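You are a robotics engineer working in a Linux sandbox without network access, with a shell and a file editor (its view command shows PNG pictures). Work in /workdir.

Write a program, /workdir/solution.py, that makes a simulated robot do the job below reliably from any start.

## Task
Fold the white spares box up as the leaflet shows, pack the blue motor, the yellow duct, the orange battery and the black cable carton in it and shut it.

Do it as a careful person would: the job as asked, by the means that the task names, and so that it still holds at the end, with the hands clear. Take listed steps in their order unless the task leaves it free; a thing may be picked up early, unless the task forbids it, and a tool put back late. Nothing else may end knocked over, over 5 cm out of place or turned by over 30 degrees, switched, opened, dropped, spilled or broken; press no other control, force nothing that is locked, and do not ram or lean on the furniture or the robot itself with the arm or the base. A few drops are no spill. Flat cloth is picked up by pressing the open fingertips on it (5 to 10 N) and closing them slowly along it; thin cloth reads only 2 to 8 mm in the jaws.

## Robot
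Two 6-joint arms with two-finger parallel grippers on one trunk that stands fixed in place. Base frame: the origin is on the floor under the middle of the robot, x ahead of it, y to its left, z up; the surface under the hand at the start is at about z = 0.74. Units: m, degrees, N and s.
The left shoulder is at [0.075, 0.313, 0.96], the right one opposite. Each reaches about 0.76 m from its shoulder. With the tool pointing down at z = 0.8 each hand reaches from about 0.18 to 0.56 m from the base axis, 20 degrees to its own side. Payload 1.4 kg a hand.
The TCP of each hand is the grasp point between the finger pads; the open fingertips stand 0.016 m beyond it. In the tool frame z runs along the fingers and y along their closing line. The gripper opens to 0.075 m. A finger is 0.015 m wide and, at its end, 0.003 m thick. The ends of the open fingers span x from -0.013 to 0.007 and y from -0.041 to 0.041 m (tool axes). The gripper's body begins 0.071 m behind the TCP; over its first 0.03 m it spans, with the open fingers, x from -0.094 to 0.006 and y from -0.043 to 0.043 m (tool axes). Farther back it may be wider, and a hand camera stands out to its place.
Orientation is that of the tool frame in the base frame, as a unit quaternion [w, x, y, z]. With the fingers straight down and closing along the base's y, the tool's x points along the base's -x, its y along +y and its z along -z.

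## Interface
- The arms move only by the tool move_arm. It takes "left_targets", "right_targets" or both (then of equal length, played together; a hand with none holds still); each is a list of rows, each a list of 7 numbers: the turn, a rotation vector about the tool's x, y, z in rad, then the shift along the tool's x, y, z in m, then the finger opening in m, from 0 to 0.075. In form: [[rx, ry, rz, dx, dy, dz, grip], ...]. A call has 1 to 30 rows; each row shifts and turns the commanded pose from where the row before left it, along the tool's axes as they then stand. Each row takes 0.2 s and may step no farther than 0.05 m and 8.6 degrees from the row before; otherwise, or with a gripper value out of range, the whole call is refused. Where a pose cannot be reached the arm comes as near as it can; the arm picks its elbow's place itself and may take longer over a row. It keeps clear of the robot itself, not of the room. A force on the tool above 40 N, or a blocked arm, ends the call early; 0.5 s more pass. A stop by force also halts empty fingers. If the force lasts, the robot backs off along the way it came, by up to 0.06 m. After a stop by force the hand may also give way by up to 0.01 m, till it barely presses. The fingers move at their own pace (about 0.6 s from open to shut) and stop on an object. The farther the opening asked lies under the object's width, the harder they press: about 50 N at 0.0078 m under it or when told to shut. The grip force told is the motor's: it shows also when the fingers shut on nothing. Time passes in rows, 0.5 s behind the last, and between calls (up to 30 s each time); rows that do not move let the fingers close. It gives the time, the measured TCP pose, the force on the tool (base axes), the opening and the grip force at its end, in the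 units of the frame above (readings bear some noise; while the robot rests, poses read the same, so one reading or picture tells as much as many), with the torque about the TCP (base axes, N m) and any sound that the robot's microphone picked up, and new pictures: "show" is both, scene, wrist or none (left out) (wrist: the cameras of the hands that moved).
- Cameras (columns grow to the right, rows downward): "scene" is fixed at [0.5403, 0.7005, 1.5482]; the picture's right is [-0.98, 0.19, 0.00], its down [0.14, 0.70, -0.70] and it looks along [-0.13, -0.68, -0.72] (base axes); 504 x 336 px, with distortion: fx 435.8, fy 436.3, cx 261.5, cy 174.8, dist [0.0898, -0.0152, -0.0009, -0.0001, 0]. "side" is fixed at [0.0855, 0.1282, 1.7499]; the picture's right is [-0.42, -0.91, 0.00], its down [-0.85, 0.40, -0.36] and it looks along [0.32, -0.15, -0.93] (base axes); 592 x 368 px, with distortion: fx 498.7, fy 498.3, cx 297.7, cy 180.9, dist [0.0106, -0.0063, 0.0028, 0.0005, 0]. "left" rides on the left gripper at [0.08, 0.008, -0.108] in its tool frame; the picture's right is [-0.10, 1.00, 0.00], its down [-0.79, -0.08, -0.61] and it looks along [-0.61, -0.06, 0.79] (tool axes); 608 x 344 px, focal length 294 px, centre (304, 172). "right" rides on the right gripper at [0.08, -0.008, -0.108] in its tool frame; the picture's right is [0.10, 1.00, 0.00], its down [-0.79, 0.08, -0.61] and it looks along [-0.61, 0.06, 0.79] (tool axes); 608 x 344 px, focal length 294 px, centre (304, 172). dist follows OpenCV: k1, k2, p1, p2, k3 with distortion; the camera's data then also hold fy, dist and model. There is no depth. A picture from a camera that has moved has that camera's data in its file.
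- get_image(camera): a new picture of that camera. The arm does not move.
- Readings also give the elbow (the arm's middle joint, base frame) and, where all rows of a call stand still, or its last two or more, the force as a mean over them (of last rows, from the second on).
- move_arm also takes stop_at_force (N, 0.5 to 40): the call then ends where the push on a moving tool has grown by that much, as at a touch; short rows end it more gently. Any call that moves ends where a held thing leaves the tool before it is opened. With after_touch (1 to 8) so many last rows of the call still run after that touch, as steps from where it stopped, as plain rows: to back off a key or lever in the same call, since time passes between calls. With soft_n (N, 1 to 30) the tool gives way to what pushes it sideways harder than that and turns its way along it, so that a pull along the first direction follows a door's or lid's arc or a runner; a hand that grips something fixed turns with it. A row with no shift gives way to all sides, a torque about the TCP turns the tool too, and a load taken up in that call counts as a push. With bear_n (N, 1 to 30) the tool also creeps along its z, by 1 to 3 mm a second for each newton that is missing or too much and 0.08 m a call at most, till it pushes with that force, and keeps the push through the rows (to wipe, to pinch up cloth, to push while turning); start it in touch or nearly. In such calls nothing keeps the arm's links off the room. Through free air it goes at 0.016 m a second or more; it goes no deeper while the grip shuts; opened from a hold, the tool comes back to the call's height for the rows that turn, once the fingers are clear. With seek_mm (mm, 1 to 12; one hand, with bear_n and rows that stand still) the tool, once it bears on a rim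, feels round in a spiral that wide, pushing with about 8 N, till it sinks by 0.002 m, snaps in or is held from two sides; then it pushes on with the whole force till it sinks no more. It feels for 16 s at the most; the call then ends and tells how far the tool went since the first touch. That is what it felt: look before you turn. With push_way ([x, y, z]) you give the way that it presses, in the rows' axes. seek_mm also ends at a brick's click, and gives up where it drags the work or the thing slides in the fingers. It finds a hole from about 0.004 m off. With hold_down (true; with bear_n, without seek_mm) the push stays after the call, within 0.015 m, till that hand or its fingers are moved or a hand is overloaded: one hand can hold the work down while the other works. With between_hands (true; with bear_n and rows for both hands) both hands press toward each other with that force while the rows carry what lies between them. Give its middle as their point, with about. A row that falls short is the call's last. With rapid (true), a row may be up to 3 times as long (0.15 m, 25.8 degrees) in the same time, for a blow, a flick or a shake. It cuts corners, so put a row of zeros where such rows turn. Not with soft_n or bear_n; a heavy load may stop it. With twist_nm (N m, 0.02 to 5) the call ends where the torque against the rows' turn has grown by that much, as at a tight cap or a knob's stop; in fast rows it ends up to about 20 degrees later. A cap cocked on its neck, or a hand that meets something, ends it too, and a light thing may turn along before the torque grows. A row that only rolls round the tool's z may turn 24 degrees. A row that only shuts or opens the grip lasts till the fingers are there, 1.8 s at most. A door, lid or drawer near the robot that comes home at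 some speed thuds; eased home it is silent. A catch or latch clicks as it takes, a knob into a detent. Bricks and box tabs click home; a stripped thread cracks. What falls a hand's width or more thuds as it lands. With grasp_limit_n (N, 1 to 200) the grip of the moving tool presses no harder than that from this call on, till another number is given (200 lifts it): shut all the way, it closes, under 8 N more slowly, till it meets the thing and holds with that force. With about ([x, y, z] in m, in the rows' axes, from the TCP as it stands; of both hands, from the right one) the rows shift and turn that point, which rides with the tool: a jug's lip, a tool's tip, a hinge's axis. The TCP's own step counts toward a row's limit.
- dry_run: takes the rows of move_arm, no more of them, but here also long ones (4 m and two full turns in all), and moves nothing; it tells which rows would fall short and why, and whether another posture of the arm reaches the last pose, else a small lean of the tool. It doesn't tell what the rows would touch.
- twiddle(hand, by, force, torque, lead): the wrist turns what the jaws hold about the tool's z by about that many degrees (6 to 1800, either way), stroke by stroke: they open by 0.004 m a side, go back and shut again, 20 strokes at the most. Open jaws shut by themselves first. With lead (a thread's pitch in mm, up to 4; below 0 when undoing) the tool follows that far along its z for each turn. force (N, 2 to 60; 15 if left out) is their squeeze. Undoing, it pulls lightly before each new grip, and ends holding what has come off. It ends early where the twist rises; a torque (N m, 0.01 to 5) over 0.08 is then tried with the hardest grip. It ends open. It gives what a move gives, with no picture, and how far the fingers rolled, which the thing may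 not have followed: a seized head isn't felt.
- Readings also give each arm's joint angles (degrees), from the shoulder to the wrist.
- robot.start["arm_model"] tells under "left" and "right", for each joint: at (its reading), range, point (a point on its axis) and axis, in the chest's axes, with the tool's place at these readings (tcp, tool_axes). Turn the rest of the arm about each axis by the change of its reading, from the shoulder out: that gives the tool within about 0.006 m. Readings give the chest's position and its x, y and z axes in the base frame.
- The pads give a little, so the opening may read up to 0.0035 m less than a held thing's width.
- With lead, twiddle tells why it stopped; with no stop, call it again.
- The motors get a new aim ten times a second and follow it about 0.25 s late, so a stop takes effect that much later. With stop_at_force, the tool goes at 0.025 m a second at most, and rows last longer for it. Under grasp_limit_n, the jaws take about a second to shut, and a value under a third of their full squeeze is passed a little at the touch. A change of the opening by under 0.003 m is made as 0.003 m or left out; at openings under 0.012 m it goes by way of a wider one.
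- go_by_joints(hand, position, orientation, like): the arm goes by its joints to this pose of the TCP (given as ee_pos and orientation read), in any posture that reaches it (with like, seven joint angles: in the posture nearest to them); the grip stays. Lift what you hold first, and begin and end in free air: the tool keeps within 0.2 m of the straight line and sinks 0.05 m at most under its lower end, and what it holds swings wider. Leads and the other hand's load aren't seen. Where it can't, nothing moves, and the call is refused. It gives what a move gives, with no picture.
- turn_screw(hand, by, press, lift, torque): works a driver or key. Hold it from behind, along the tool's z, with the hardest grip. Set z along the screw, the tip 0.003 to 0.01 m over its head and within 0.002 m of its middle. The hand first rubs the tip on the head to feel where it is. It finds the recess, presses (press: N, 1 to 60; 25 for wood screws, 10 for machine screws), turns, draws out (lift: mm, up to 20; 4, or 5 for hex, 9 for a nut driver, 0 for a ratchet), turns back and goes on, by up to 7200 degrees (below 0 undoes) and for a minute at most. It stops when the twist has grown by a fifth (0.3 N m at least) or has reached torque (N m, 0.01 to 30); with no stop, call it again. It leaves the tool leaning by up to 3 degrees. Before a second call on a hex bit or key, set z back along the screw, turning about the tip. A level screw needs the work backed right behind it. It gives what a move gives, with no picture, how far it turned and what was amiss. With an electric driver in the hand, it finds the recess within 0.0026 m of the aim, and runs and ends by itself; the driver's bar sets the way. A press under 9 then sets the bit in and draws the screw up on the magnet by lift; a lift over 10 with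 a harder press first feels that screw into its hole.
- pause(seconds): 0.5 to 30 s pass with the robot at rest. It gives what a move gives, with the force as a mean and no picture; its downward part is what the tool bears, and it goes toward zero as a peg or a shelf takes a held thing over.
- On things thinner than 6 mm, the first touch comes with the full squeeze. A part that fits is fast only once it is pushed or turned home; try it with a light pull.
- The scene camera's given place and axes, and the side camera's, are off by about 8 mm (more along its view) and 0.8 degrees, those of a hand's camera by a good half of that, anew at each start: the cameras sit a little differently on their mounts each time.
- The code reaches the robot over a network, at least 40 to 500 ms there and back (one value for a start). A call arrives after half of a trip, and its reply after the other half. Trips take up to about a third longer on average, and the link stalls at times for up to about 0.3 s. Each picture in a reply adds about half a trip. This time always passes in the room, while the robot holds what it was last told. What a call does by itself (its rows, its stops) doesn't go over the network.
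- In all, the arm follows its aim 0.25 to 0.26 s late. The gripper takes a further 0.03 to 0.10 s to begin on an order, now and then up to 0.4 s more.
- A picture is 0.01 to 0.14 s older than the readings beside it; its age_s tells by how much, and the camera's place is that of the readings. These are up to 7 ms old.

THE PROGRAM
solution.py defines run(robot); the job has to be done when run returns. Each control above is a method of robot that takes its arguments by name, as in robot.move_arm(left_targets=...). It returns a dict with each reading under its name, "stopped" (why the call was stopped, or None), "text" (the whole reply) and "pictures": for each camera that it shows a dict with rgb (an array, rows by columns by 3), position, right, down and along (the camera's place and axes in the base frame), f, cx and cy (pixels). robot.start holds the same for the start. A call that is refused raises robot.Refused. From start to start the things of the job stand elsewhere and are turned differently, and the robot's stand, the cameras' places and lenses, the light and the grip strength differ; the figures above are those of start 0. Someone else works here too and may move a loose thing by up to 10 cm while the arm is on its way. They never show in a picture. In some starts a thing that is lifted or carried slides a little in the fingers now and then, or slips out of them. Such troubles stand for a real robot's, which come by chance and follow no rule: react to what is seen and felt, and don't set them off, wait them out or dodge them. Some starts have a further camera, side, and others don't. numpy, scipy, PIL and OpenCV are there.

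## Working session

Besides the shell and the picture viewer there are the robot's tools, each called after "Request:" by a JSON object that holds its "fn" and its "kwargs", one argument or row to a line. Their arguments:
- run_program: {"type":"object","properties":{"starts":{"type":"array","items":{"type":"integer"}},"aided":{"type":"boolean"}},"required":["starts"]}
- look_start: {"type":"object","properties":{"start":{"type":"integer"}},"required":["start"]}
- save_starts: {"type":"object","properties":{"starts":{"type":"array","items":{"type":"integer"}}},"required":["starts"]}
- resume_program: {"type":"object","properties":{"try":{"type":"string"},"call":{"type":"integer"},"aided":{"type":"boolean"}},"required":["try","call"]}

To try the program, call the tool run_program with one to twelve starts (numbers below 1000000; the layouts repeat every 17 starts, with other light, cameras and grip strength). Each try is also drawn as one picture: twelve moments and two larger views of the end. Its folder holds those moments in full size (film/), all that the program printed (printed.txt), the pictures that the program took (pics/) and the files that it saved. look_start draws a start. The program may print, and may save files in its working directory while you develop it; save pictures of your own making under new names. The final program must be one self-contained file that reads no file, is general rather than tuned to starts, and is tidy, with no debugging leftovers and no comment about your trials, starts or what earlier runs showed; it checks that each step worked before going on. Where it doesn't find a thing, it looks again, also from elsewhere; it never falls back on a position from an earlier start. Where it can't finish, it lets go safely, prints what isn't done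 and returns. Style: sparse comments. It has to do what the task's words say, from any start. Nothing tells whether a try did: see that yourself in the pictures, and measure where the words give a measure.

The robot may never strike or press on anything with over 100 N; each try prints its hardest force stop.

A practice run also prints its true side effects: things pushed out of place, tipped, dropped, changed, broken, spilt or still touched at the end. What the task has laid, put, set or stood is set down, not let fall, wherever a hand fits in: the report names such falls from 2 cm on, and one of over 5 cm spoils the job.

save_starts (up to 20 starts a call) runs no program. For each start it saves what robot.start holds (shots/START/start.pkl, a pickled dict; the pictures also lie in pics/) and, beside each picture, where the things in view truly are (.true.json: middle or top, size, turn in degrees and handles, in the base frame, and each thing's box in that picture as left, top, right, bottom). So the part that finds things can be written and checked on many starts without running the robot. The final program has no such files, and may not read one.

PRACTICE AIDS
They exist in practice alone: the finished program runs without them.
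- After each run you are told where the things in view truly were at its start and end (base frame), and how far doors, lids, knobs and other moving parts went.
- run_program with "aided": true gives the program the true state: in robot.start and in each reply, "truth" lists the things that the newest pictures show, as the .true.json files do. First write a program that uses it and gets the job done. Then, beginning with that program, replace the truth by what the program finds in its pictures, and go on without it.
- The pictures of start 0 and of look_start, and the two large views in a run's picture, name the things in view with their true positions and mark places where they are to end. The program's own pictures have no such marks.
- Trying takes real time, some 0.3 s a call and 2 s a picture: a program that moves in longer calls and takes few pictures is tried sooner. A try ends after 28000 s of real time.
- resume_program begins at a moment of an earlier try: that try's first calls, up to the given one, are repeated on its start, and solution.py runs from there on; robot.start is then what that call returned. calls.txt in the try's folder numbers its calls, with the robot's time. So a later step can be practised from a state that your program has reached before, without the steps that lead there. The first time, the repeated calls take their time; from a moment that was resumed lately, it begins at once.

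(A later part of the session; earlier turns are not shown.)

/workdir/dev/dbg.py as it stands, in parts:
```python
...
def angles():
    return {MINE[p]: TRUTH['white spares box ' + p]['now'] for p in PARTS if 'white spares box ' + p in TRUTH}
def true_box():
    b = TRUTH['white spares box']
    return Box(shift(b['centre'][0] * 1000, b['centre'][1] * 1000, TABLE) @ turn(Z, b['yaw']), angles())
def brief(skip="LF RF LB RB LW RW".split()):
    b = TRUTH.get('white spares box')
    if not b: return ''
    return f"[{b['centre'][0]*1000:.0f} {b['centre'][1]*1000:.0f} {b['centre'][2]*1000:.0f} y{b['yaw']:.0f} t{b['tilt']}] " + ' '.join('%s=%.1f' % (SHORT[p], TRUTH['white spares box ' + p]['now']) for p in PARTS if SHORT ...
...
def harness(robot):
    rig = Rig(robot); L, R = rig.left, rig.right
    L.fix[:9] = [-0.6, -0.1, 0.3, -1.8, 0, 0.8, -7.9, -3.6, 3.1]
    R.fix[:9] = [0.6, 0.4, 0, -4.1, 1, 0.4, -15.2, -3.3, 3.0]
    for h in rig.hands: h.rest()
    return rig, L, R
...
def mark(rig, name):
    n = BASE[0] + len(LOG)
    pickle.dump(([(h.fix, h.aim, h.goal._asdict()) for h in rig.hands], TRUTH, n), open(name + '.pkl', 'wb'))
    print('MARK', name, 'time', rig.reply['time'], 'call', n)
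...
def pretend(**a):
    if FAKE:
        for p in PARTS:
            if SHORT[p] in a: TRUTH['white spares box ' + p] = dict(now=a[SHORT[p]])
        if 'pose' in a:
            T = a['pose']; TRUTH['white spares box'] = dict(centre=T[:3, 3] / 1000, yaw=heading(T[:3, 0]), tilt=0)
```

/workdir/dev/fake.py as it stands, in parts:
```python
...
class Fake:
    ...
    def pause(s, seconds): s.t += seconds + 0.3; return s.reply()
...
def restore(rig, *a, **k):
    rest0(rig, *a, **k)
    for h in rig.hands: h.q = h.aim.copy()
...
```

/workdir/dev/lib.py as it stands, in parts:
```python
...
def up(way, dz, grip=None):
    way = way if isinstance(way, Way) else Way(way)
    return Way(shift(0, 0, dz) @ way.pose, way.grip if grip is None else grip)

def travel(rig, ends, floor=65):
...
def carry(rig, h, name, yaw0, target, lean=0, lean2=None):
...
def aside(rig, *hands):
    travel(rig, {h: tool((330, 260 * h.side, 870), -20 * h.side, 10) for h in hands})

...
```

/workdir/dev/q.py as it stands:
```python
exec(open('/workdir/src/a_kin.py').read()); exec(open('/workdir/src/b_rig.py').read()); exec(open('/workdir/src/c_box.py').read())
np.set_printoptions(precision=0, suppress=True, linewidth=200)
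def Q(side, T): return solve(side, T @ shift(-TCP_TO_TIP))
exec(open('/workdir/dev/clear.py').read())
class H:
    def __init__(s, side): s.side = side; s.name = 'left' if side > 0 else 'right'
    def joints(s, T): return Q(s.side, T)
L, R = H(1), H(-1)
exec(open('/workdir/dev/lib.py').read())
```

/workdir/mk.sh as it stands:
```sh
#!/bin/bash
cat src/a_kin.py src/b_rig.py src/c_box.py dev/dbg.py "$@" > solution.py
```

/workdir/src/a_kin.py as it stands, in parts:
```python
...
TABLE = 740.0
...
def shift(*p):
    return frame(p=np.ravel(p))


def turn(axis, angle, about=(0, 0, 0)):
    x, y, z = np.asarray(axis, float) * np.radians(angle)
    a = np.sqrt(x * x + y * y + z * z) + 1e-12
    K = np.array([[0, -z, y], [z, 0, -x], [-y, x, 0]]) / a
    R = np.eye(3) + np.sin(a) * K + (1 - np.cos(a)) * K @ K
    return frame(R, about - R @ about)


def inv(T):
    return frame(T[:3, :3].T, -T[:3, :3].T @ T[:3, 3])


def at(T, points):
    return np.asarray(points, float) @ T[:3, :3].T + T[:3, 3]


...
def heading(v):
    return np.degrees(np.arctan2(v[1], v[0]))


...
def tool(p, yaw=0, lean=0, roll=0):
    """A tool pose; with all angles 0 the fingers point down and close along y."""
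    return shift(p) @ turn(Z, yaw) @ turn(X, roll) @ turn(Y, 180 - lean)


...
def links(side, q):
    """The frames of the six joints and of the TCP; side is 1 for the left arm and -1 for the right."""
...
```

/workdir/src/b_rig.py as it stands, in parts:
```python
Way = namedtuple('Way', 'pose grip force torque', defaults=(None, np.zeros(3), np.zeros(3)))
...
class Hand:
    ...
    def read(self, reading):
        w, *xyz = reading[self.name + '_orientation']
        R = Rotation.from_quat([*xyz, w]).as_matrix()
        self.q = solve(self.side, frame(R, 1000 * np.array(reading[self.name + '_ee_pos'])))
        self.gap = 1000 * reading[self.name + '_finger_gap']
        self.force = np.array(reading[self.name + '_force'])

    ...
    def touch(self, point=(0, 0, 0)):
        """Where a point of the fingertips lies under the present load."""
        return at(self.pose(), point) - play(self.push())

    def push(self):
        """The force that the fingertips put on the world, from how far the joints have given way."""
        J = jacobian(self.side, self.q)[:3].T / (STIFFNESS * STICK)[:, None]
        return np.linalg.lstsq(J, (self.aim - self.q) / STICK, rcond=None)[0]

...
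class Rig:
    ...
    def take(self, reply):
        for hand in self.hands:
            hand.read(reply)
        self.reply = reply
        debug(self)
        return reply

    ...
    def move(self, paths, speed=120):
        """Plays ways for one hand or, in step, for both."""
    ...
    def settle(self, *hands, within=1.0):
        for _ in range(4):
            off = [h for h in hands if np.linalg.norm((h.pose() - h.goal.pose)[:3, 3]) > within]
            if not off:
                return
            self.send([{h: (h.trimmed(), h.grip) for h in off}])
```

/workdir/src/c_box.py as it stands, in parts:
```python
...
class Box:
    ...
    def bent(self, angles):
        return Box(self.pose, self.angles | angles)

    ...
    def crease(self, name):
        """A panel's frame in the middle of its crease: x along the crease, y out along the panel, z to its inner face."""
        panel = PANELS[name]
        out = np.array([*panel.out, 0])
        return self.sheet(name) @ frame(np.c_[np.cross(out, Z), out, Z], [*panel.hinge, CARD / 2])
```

Request:
{"fn": "resume_program", "kwargs": {
  "try": "042_start13",
  "call": 268,
  "aided": true
}}

```text
start 13: the program ran to its end; ended at 541 s after 52 calls; force stops 0; side effects: kit box front is still touched; kit box inner is still touched; picture: runs/043_start13/film.png
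truly, at the start (base frame, m): white spares box middle [0.365, 0.034, 0.741], turned -98.0 degrees; blue motor middle [0.445, 0.357, 0.754], turned -2.0 degrees; white spares box inside top [0.367, 0.034, 0.743], turned -98.0 degrees; yellow duct middle [0.388, 0.245, 0.753], turned -75.0 degrees; orange battery middle [0.396, -0.182, 0.75], turned -99.0 degrees; black cable carton middle [0.605, -0.148, 0.749], turned 174.0 degrees; white spares box right side middle [0.347, -0.087, 0.741], turned to 0.0 degrees (shut 90.0, open 0.0); white spares box right front ear middle [0.267, -0.075, 0.741], turned to -0.0 degrees (shut 90.0, open 0.0); white spares box left front ear middle [0.302, 0.166, 0.741], turned to -0.0 degrees (shut 90.0, open 0.0); white spares box left side middle [0.383, 0.155, 0.741], turned to 0.0 degrees (shut 90.0, open 0.0); white spares box right back ear middle [0.426, -0.098, 0.741], turned to 0.0 degrees (shut 90.0, open 0.0); white spares box front wall middle [0.286, 0.045, 0.741], turned to -0.0 degrees (shut 90.0, open 0.0); white spares box left back ear middle [0.461, 0.143, 0.741], turned to 0.0 degrees (shut 90.0, open 0.0); white spares box wall top middle [0.263, 0.049, 0.741], turned to -0.0 degrees (shut 90.0, open 0.0); white spares box inner wall middle [0.239, 0.052, 0.741], turned to -0.0 degrees (shut 90.0, open 0.0); white spares box back wall middle [0.444, 0.022, 0.741], turned to -0.0 degrees (shut 90.0, open 0.0)
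truly, at the end (base frame, m): white spares box middle [0.391, -0.001, 0.741], turned -11.0 degrees; blue motor middle [0.445, 0.357, 0.754], turned -2.0 degrees; white spares box inside top [0.391, 0.001, 0.743], turned -11.0 degrees; yellow duct middle [0.321, 0.34, 0.753], turned -75.0 degrees; orange battery middle [0.328, -0.254, 0.75], turned 179.0 degrees; black cable carton middle [0.605, -0.148, 0.749], turned 174.0 degrees; white spares box wall top middle [0.38, -0.055, 0.783], turned to 81.8 degrees (shut 90.0, open 0.0); white spares box inner wall middle [0.38, -0.052, 0.763], turned to 98.8 degrees (shut 90.0, open 0.0); white spares box front wall middle [0.379, -0.059, 0.762], turned to 89.8 degrees (shut 90.0, open 0.0); white spares box lid flap middle [0.424, 0.167, 0.853], turned to 56.4 degrees (shut 90.0, open 0.0); white spares box left lid wing middle [0.32, 0.141, 0.813], turned to 89.5 degrees (shut 90.0, open 0.0); white spares box lid middle [0.417, 0.13, 0.8], turned to 9.2 degrees (shut 90.0, open 0.0); white spares box left side middle [0.291, 0.02, 0.762], turned to 89.8 degrees (shut 90.0, open 0.0); white spares box right side middle [0.49, -0.021, 0.762], turned to 90.0 degrees (shut 90.0, open 0.0); white spares box back wall middle [0.406, 0.074, 0.753], turned to 33.1 degrees (shut 90.0, open 0.0); white spares box left back ear middle [0.325, 0.072, 0.762], turned to 84.3 degrees (shut 90.0, open 0.0)
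truly, parts that move: white spares box right side turns from 90 (shut) to 0 (open) degrees: 0 at the start, 0 to 90.1 on the way, 90 at the end; white spares box right front ear turns from 90 (shut) to 0 (open) degrees: -0 at the start, -0 to -0 on the way, -0 at the end; white spares box left front ear turns from 90 (shut) to 0 (open) degrees: -0 at the start, -0 to -0 on the way, -0 at the end; white spares box left side turns from 90 (shut) to 0 (open) degrees: 0 at the start, 0 to 90.1 on the way, 89.8 at the end; white spares box right back ear turns from 90 (shut) to 0 (open) degrees: 0 at the start, 0 to 86.2 on the way, 85.6 at the end; white spares box front wall turns from 90 (shut) to 0 (open) degrees: -0 at the start, -0 to 90.5 on the way, 89.8 at the end; white spares box left back ear turns from 90 (shut) to 0 (open) degrees: 0 at the start, 0 to 89.2 on the way, 84.3 at the end; white spares box wall top turns from 90 (shut) to 0 (open) degrees: -0 at the start, -0 to 82.3 on the way, 81.8 at the end
placed [447 -50 741 y7 t0] LS=89.9 RS=90.1 FW=89.7 WT=81.9 IW=98.7 BW=44.9 LID=10.5 FL=1.5
wing gap 1.9 [448 -50 741 y6 t0] LS=89.9 RS=90.0 LF=89.5 RF=89.5 LB=85.5 RB=86.1 FW=89.5 WT=81.9 IW=98.7 BW=41.2 LID=16.7 LW=2.2 RW=1.1 FL=1.4
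80 2.0 [-1.2 -0.1 -3.6] [448 -50 741 y6 t0] BW=42.8 LID=13.6 LW=77.3 RW=1.1 FL=1.4
120 2.0 [-0.2  0.1  6.5] [447 -49 742 y7 t0] BW=42.1 LID=13.3 LW=116.6 RW=1.1 FL=1.4
140 2.0 [1.2 1.3 7.4] [446 -49 742 y8 t0] BW=42.1 LID=12.7 LW=136.4 RW=1.1 FL=1.4
150 2.0 [1.6 1.8 7.3] [446 -48 742 y8 t0] BW=42.3 LID=12.7 LW=146.9 RW=1.1 FL=1.4
158 2.0 [1.1 2.  6. ] [445 -48 742 y8 t0] BW=42.4 LID=12.7 LW=155.1 RW=1.1 FL=-4.8
wing done [446 -48 742 y8 t0] BW=41.2 LID=9.8 LW=89.6 RW=1.1 FL=-1.3
MARK h time 478.2 call 285
placed [368 -29 742 y40 t0] LS=89.9 RS=90.0 FW=90.0 WT=81.9 IW=98.7 BW=41.1 LID=9.7 FL=-1.3
wing gap 1.8 [368 -29 741 y40 t0] LS=89.9 RS=90.0 LF=89.5 RF=89.5 LB=85.6 RB=85.8 FW=90.0 WT=81.9 IW=98.7 BW=42.1 LID=9.7 LW=89.6 RW=0.9 FL=-1.3
80 1.8 [-0.1 -0.3 -0.7] [368 -29 741 y40 t0] BW=41.8 LID=15.9 LW=89.6 RW=81.5 FL=-1.3
120 1.8 [ 1.3  0.9 -5. ] [368 -29 741 y40 t0] BW=41.2 LID=16.8 LW=89.6 RW=121.9 FL=-1.3
140 1.8 [ 2.7  0.8 -5. ] [368 -29 741 y40 t0] BW=41.0 LID=16.8 LW=89.6 RW=142.1 FL=-1.3
150 1.8 [ 3.3  0.5 -4.7] [368 -29 741 y40 t0] BW=40.9 LID=16.5 LW=89.6 RW=151.9 FL=-1.3
158 1.8 [ 4.2  0.5 -4.9] [368 -29 741 y40 t0] BW=40.2 LID=16.2 LW=89.6 RW=159.2 FL=-9.2
wing done [368 -29 741 y40 t0] BW=40.7 LID=15.8 LW=89.6 RW=92.1 FL=-1.3
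MARK i time 515.6 call 305
placed [390 -2 742 y-11 t0] LS=89.8 RS=90.0 FW=90.2 WT=81.8 IW=98.8 BW=40.7 LID=9.6 FL=-1.3
flap gap 2.0 [-2.7  2.1  7.3] [390 -2 741 y-11 t0] BW=43.4 LID=10.4 LW=89.5 RW=92.1 FL=5.0
60 2.2 [ 1.7  0.3 -4.4] [390 -1 741 y-11 t0] BW=29.3 LID=11.9 LW=89.5 RW=92.1 FL=59.2
100 2.0 [ 0.6  1.3 -1.6] [390 -1 741 y-11 t0] BW=27.7 LID=10.5 LW=89.5 RW=92.1 FL=99.9
112 2.0 [ 1.1  1.3 -1.7] [390 -1 741 y-11 t0] BW=28.5 LID=10.4 LW=89.5 RW=92.1 FL=111.6
flap done 40.0 [ 2.6 -1.1 -7.8] [391 -1 741 y-11 t0] BW=33.1 LID=9.2 LW=89.5 RW=92.1 FL=56.4
MARK j time 541.1 call 320
```

```bash
cd /workdir
cat >> dev/lib.py <<'E'

def release(rig, h):
    T = h.goal.pose
    rig.move({h: [Way(T), Way(T, 26), up(T, 60, 26)]}, 160)

def shut(rig, h, o):
    box = true_box(); B = box.pose
    say = lambda w: print(w, at(inv(B), h.touch((0, -h.gap / 2, 0))), h.push(), at(inv(B), o.touch()), o.push(), brief(('LS','RS','LF','RF','LB','RB','WT','IW')))
    def lid(bw, ld, s, gap, roll, press=0, shove=0, off=0):
        C = box.bent({'back wall': bw, 'lid': ld}).crease('lid')
        T = B @ tool(at(inv(B) @ C, (0, s, -1.5 - off)), 0, 0, -roll) @ shift(0, gap / 2, 0)
        F = press * C[:3, 2]; G = -shove * B[:3, 1]
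        return Way(T, gap, F + G, np.cross(T[:3, 1] * gap / 2, G - F))
    def astride(phi, press, shove=0, back=0):
        p = at(inv(B) @ box.bent({'back wall': 90, 'lid': 90 - phi}).crease('lid'), (0, 58, -1.5))
        d = np.array([61 + back, 32]) - p[1:]
        return lid(90, 90 - phi, 58, np.linalg.norm(d), -heading(d), press, shove)
    def funnel(y, z, roll, force=0, gap=13):
        return Way(B @ tool((0, y, z), 0, 0, roll) @ shift(0, gap / 2, 0), gap, force * B[:3, 1])
    bw, ld = box.angles['back wall'], box.angles['lid']
    travel(rig, {h: up(lid(bw, ld, 130, 0, 40, off=25), 30), o: up(funnel(-85, 25, 45), 50)}, 120)
    rig.move({h: [lid(bw, ld, 130, 0, 40, off=25), lid(bw, ld, 92, 0, 40, off=15)], o: [funnel(-85, 25, 45), funnel(-73, 25, 45)]}, 120); say('ready')
    for t in (0.35, 0.7, 1):
        rig.move({h: [lid(bw + (90 - bw) * t, ld + (26 - ld) * t, 92 - 8 * t, 20 * t, 40, 1.5 * t)]}, 100); say(t)
    rig.move({h: [lid(90, 38, 70, 50, 42, 2.5)]}, 100); say(52)
    for phi, back in ((42, 8), (32, 6), (23, 2)):
        rig.move({h: [astride(phi, 3.5, 0, back)]}, 80); say(phi)
    mark(rig, 'k')
    rig.move({o: [funnel(-95, 25, 40), funnel(-95, 39, 35)]}, 120); rig.settle(o, within=1.5)
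    for y, n in ((-80, 1), (-70, 4), (-61, 9)):
        rig.move({o: [funnel(y, 39, 35, n)], h: [astride(23, 3, n)]}, 40); say(('tuck', y))
    for phi, n in ((15, 6), (8, 8)):
        rig.move({h: [astride(phi, n, 9)]}, 40); say(phi)
    rig.move({o: [funnel(-61, 39, 35), funnel(-90, 39, 35)], h: [astride(8, 8), astride(6, 9)]}, 80); say('off')
    for n in (10, 16):
        rig.move({h: [astride(0, n)]}, 40); say(('press', n))
    rig.take(rig.robot.pause(seconds=2))
    rig.move({h: [astride(0, 0, 0, 5), up(astride(0, 0, 0, 8), 60)]}, 80); say('free')
    for k in range(2): rig.take(rig.robot.pause(seconds=3)); say('wait')
E
cat > dev/e4.py <<'E'
def main(robot):
    rig,L,R=harness(robot); restore(rig,'043_start13/j')
    pretend(pose=shift(391,-1,TABLE)@turn(Z,-11),BW=33,LID=9)
    release(rig,R); aside(rig,L)
    B=true_box().pose
    spot=lambda x,y,yaw: B@shift(x,y,3)@turn(Z,yaw)
    carry(rig,R,'black cable carton',-6,spot(12,4,90),25)
    carry(rig,R,'orange battery',-1,spot(-22,4,90))
    aside(rig,R)
    carry(rig,L,'yellow duct',-20,spot(62,2,0),10)
    carry(rig,L,'blue motor',-20,spot(-64,2,0),10)
    mark(rig,'packed')
    shut(rig,L,R)
    mark(rig,'shut')
E
./mk.sh dev/clear.py dev/lib.py dev/e4.py && python dev/fake.py | tail -12
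```

```text
 fake ok, time 111
```

Request:
{"fn": "resume_program", "kwargs": {
  "try": "043_start13",
  "call": 320,
  "aided": true
}}

```text
start 13: the program crashed; ended at 646 s after 71 calls; force stops 0; side effects: none; picture: runs/044_start13/film.png
truly, at the start (base frame, m): white spares box middle [0.365, 0.034, 0.741], turned -98.0 degrees; blue motor middle [0.445, 0.357, 0.754], turned -2.0 degrees; white spares box inside top [0.367, 0.034, 0.743], turned -98.0 degrees; yellow duct middle [0.388, 0.245, 0.753], turned -75.0 degrees; orange battery middle [0.396, -0.182, 0.75], turned -99.0 degrees; black cable carton middle [0.605, -0.148, 0.749], turned 174.0 degrees; white spares box right side middle [0.347, -0.087, 0.741], turned to 0.0 degrees (shut 90.0, open 0.0); white spares box right front ear middle [0.267, -0.075, 0.741], turned to -0.0 degrees (shut 90.0, open 0.0); white spares box left front ear middle [0.302, 0.166, 0.741], turned to -0.0 degrees (shut 90.0, open 0.0); white spares box left side middle [0.383, 0.155, 0.741], turned to 0.0 degrees (shut 90.0, open 0.0); white spares box right back ear middle [0.426, -0.098, 0.741], turned to 0.0 degrees (shut 90.0, open 0.0); white spares box front wall middle [0.286, 0.045, 0.741], turned to -0.0 degrees (shut 90.0, open 0.0); white spares box left back ear middle [0.461, 0.143, 0.741], turned to 0.0 degrees (shut 90.0, open 0.0); white spares box wall top middle [0.263, 0.049, 0.741], turned to -0.0 degrees (shut 90.0, open 0.0); white spares box inner wall middle [0.239, 0.052, 0.741], turned to -0.0 degrees (shut 90.0, open 0.0); white spares box back wall middle [0.444, 0.022, 0.741], turned to -0.0 degrees (shut 90.0, open 0.0)
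truly, at the end (base frame, m): white spares box middle [0.284, -0.231, 0.741], turned -33.0 degrees; blue motor middle [0.328, 0.021, 0.754], turned 6.0 degrees; white spares box inside top [0.285, -0.23, 0.743], turned -33.0 degrees; orange battery middle [0.274, -0.202, 0.753], turned -122.0 degrees; black cable carton middle [0.299, -0.228, 0.752], turned -123.0 degrees; white spares box left lid wing middle [0.272, -0.072, 0.812], turned to 89.5 degrees (shut 90.0, open 0.0); white spares box lid flap middle [0.379, -0.086, 0.851], turned to 56.4 degrees (shut 90.0, open 0.0); white spares box wall top middle [0.253, -0.278, 0.783], turned to 81.3 degrees (shut 90.0, open 0.0); white spares box right side middle [0.369, -0.287, 0.762], turned to 90.0 degrees (shut 90.0, open 0.0); white spares box inner wall middle [0.255, -0.275, 0.763], turned to 97.6 degrees (shut 90.0, open 0.0); white spares box right back ear middle [0.381, -0.226, 0.762], turned to 84.6 degrees (shut 90.0, open 0.0); white spares box front wall middle [0.251, -0.281, 0.762], turned to 89.3 degrees (shut 90.0, open 0.0); white spares box lid middle [0.358, -0.119, 0.799], turned to 7.9 degrees (shut 90.0, open 0.0); white spares box right lid wing middle [0.434, -0.178, 0.812], turned to 92.0 degrees (shut 90.0, open 0.0); white spares box back wall middle [0.326, -0.167, 0.753], turned to 32.9 degrees (shut 90.0, open 0.0); white spares box left back ear middle [0.25, -0.139, 0.762], turned to 84.2 degrees (shut 90.0, open 0.0)
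truly, parts that move: white spares box right side turns from 90 (shut) to 0 (open) degrees: 0 at the start, 0 to 90.1 on the way, 90 at the end; white spares box right front ear turns from 90 (shut) to 0 (open) degrees: -0 at the start, -0 to -0 on the way, -0 at the end; white spares box left front ear turns from 90 (shut) to 0 (open) degrees: -0 at the start, -0 to -0 on the way, -0 at the end; white spares box left side turns from 90 (shut) to 0 (open) degrees: 0 at the start, 0 to 89.9 on the way, 89.8 at the end; white spares box right back ear turns from 90 (shut) to 0 (open) degrees: 0 at the start, 0 to 86.5 on the way, 84.6 at the end; white spares box front wall turns from 90 (shut) to 0 (open) degrees: -0 at the start, -0 to 90.2 on the way, 89.3 at the end; white spares box left back ear turns from 90 (shut) to 0 (open) degrees: 0 at the start, 0 to 86.3 on the way, 84.2 at the end; white spares box wall top turns from 90 (shut) to 0 (open) degrees: -0 at the start, -0 to 82 on the way, 81.3 at the end
black cable carton gap 26.5
placed [0.402, -0.001, 0.752] -102.0
orange battery gap 19.0
placed [0.37, 0.008, 0.753] -101.0
yellow duct gap 46.800000000000004
placed [0.321, 0.34, 0.753] -75.0
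blue motor gap 49.2
placed [0.328, 0.021, 0.754] 6.0
MARK packed time 645.8 call 391
Traceback (most recent call last):
  File "solution.py", line 364, in run
    main(robot)
    ~~~~^^^^^^^
  File "solution.py", line 821, in main
    shut(rig,L,R)
    ~~~~^^^^^^^^^
  File "solution.py", line 790, in shut
    travel(rig, {h: up(lid(bw, ld, 130, 0, 40, off=25), 30), o: up(funnel(-85, 25, 45), 50)}, 120)
    ~~~~~~^^^^^^^^^^^^^^^^^^^^^^^^^^^^^^^^^^^^^^^^^^^^^^^^^^^^^^^^^^^^^^^^^^^^^^^^^^^^^^^^^^^^^^^^
  File "solution.py", line 440, in travel
    if margin(q1) < 0.2: raise Trouble(f'{h.name} cannot reach {end.pose[:3,3]} {q1}')
                         ^^^^^^^^^^^^^^^^^^^^^^^^^^^^^^^^^^^^^^^^^^^^^^^^^^^^^^^^^^^^^
<run_path>.Trouble: left cannot reach [398.  -55.4 858.7] [32.4 75.6 18.1 88.9 50.  -2.3]
```

View /workdir/runs/044_start13/film.png

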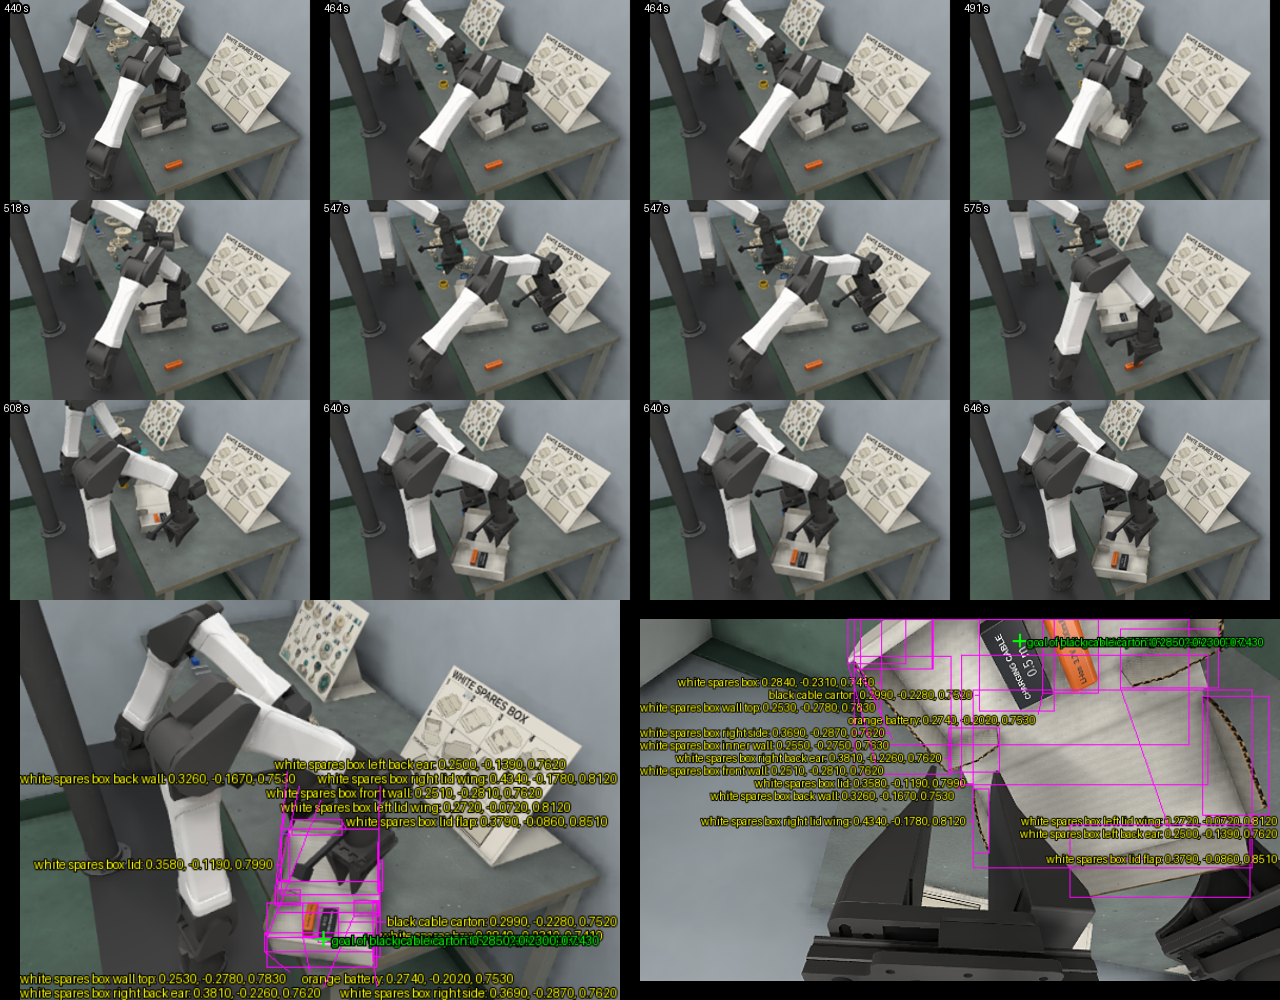

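```bash
cd /workdir && python - <<'E'
import pickle,numpy as np
exec(open('dev/q.py').read())
Lg=pickle.load(open('runs/044_start13/log.pkl','rb'))
for i,e in enumerate(Lg):
    t={x['name']:x for x in e['truth'] or []}
    b=t.get('white spares box',{})
    if 18<i<40 or i>60: print(i+321, *[links(s,e[n][0])[-1][:3,3] for n,s in (('left',1),('right',-1))], round(e['left'][3]),round(e['right'][3]), b.get('centre'), b.get('yaw'), [n for n in t if 'white' not in n])
E
```

```text
340 [325. 264. 886.] [ 322. -255.  836.] 40 48 [0.391, 0.0, 0.741] -11.0 ['blue motor', 'orange battery', 'black cable carton', 'spinner nut']
341 [325. 264. 886.] [ 322. -257.  800.] 40 48 [0.391, 0.0, 0.741] -11.0 ['blue motor', 'orange battery', 'black cable carton', 'spinner nut']
342 [325. 264. 886.] [ 320. -255.  797.] 40 48 [0.391, 0.0, 0.741] -11.0 ['blue motor', 'orange battery', 'black cable carton', 'spinner nut']
343 [325. 264. 886.] [ 326. -253.  802.] 40 48 [0.391, 0.0, 0.741] -11.0 ['blue motor', 'orange battery', 'black cable carton', 'spinner nut']
344 [325. 264. 886.] [ 326. -253.  802.] 40 48 [0.391, 0.0, 0.741] -11.0 ['blue motor', 'orange battery', 'black cable carton', 'spinner nut']
345 [325. 264. 886.] [ 322. -254.  800.] 40 48 [0.391, 0.0, 0.741] -11.0 ['blue motor', 'orange battery', 'black cable carton', 'spinner nut']
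346 [325. 264. 886.] [ 320. -254.  762.] 40 19 [0.391, 0.0, 0.741] -11.0 ['blue motor', 'orange battery', 'black cable carton', 'spinner nut']
347 [325. 264. 886.] [ 325. -254.  844.] 40 19 [0.391, 0.0, 0.741] -11.0 ['blue motor', 'orange battery', 'black cable carton', 'spinner nut']
348 [325. 264. 886.] [375.  -6. 846.] 40 19 [0.391, 0.0, 0.741] -11.0 ['blue motor', 'orange battery', 'black cable carton']
349 [325. 264. 886.] [374.  -6. 814.] 40 19 [0.391, 0.0, 0.741] -11.0 ['blue motor', 'orange battery', 'black cable carton']
350 [325. 264. 886.] [375.  -7. 815.] 40 19 [0.391, 0.0, 0.741] -11.0 ['blue motor', 'orange battery', 'black cable carton']
351 [325. 264. 886.] [373.  -5. 818.] 40 19 [0.391, 0.0, 0.741] -11.0 ['blue motor', 'orange battery', 'black cable carton']
352 [325. 264. 886.] [379.  -2. 820.] 40 19 [0.391, 0.0, 0.741] -11.0 ['blue motor', 'orange battery', 'black cable carton']
353 [325. 264. 886.] [372.  -8. 815.] 40 19 [0.391, 0.0, 0.741] -11.0 ['blue motor', 'orange battery', 'black cable carton']
354 [325. 264. 886.] [373.  -7. 773.] 40 19 [0.391, 0.0, 0.741] -11.0 ['blue motor', 'orange battery', 'black cable carton']
355 [325. 264. 886.] [373.  -6. 767.] 40 29 [0.391, 0.0, 0.741] -11.0 ['blue motor', 'orange battery', 'black cable carton']
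356 [325. 264. 886.] [374.  -6. 838.] 40 29 [0.391, 0.0, 0.741] -11.0 ['blue motor', 'orange battery', 'black cable carton']
357 [325. 264. 886.] [ 322. -261.  884.] 40 29 [0.391, 0.0, 0.741] -11.0 ['blue motor', 'orange battery', 'black cable carton', 'spinner nut']
358 [314. 343. 835.] [ 322. -261.  884.] 75 29 [0.391, 0.0, 0.741] -11.0 ['blue motor', 'orange battery', 'black cable carton', 'spinner nut', 'guard ring nut', 'front guard', 'desk fan motor']
359 [315. 345. 801.] [ 322. -262.  884.] 75 29 [0.391, 0.0, 0.741] -11.0 ['blue motor', 'orange battery', 'black cable carton', 'spinner nut', 'guard ring nut', 'front guard', 'desk fan motor']
360 [313. 346. 795.] [ 322. -262.  884.] 75 29 [0.391, 0.0, 0.741] -11.0 ['blue motor', 'orange battery', 'black cable carton', 'spinner nut', 'guard ring nut', 'front guard', 'desk fan motor']
382 [440. 362. 852.] [ 320. -262.  883.] 49 29 [0.291, -0.165, 0.741] -44.0 ['blue motor', 'orange battery', 'black cable carton', 'spinner nut', 'front guard', 'guard ring nut']
383 [324.  24. 838.] [ 320. -262.  883.] 49 29 [0.286, -0.202, 0.741] -38.0 ['blue motor', 'orange battery', 'black cable carton']
384 [324.  24. 804.] [ 320. -262.  883.] 49 29 [0.284, -0.218, 0.741] -36.0 ['blue motor', 'orange battery', 'black cable carton']
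385 [322.  26. 801.] [ 320. -262.  883.] 49 29 [0.284, -0.219, 0.741] -36.0 ['blue motor', 'orange battery', 'black cable carton']
386 [325.  24. 812.] [ 320. -262.  883.] 49 29 [0.284, -0.219, 0.741] -36.0 ['blue motor', 'orange battery', 'black cable carton']
387 [327.  23. 813.] [ 320. -262.  883.] 49 29 [0.284, -0.219, 0.741] -36.0 ['blue motor', 'orange battery', 'black cable carton']
388 [326.  24. 812.] [ 320. -262.  883.] 49 29 [0.284, -0.219, 0.741] -36.0 ['blue motor', 'orange battery', 'black cable carton']
389 [324.  26. 769.] [ 320. -262.  883.] 49 29 [0.284, -0.231, 0.741] -33.0 ['blue motor', 'orange battery', 'black cable carton']
390 [324.  26. 758.] [ 320. -262.  883.] 58 29 [0.284, -0.231, 0.741] -33.0 ['blue motor', 'orange battery', 'black cable carton']
391 [326.  22. 827.] [ 320. -262.  883.] 58 29 [0.284, -0.231, 0.741] -33.0 ['blue motor', 'orange battery', 'black cable carton']
```

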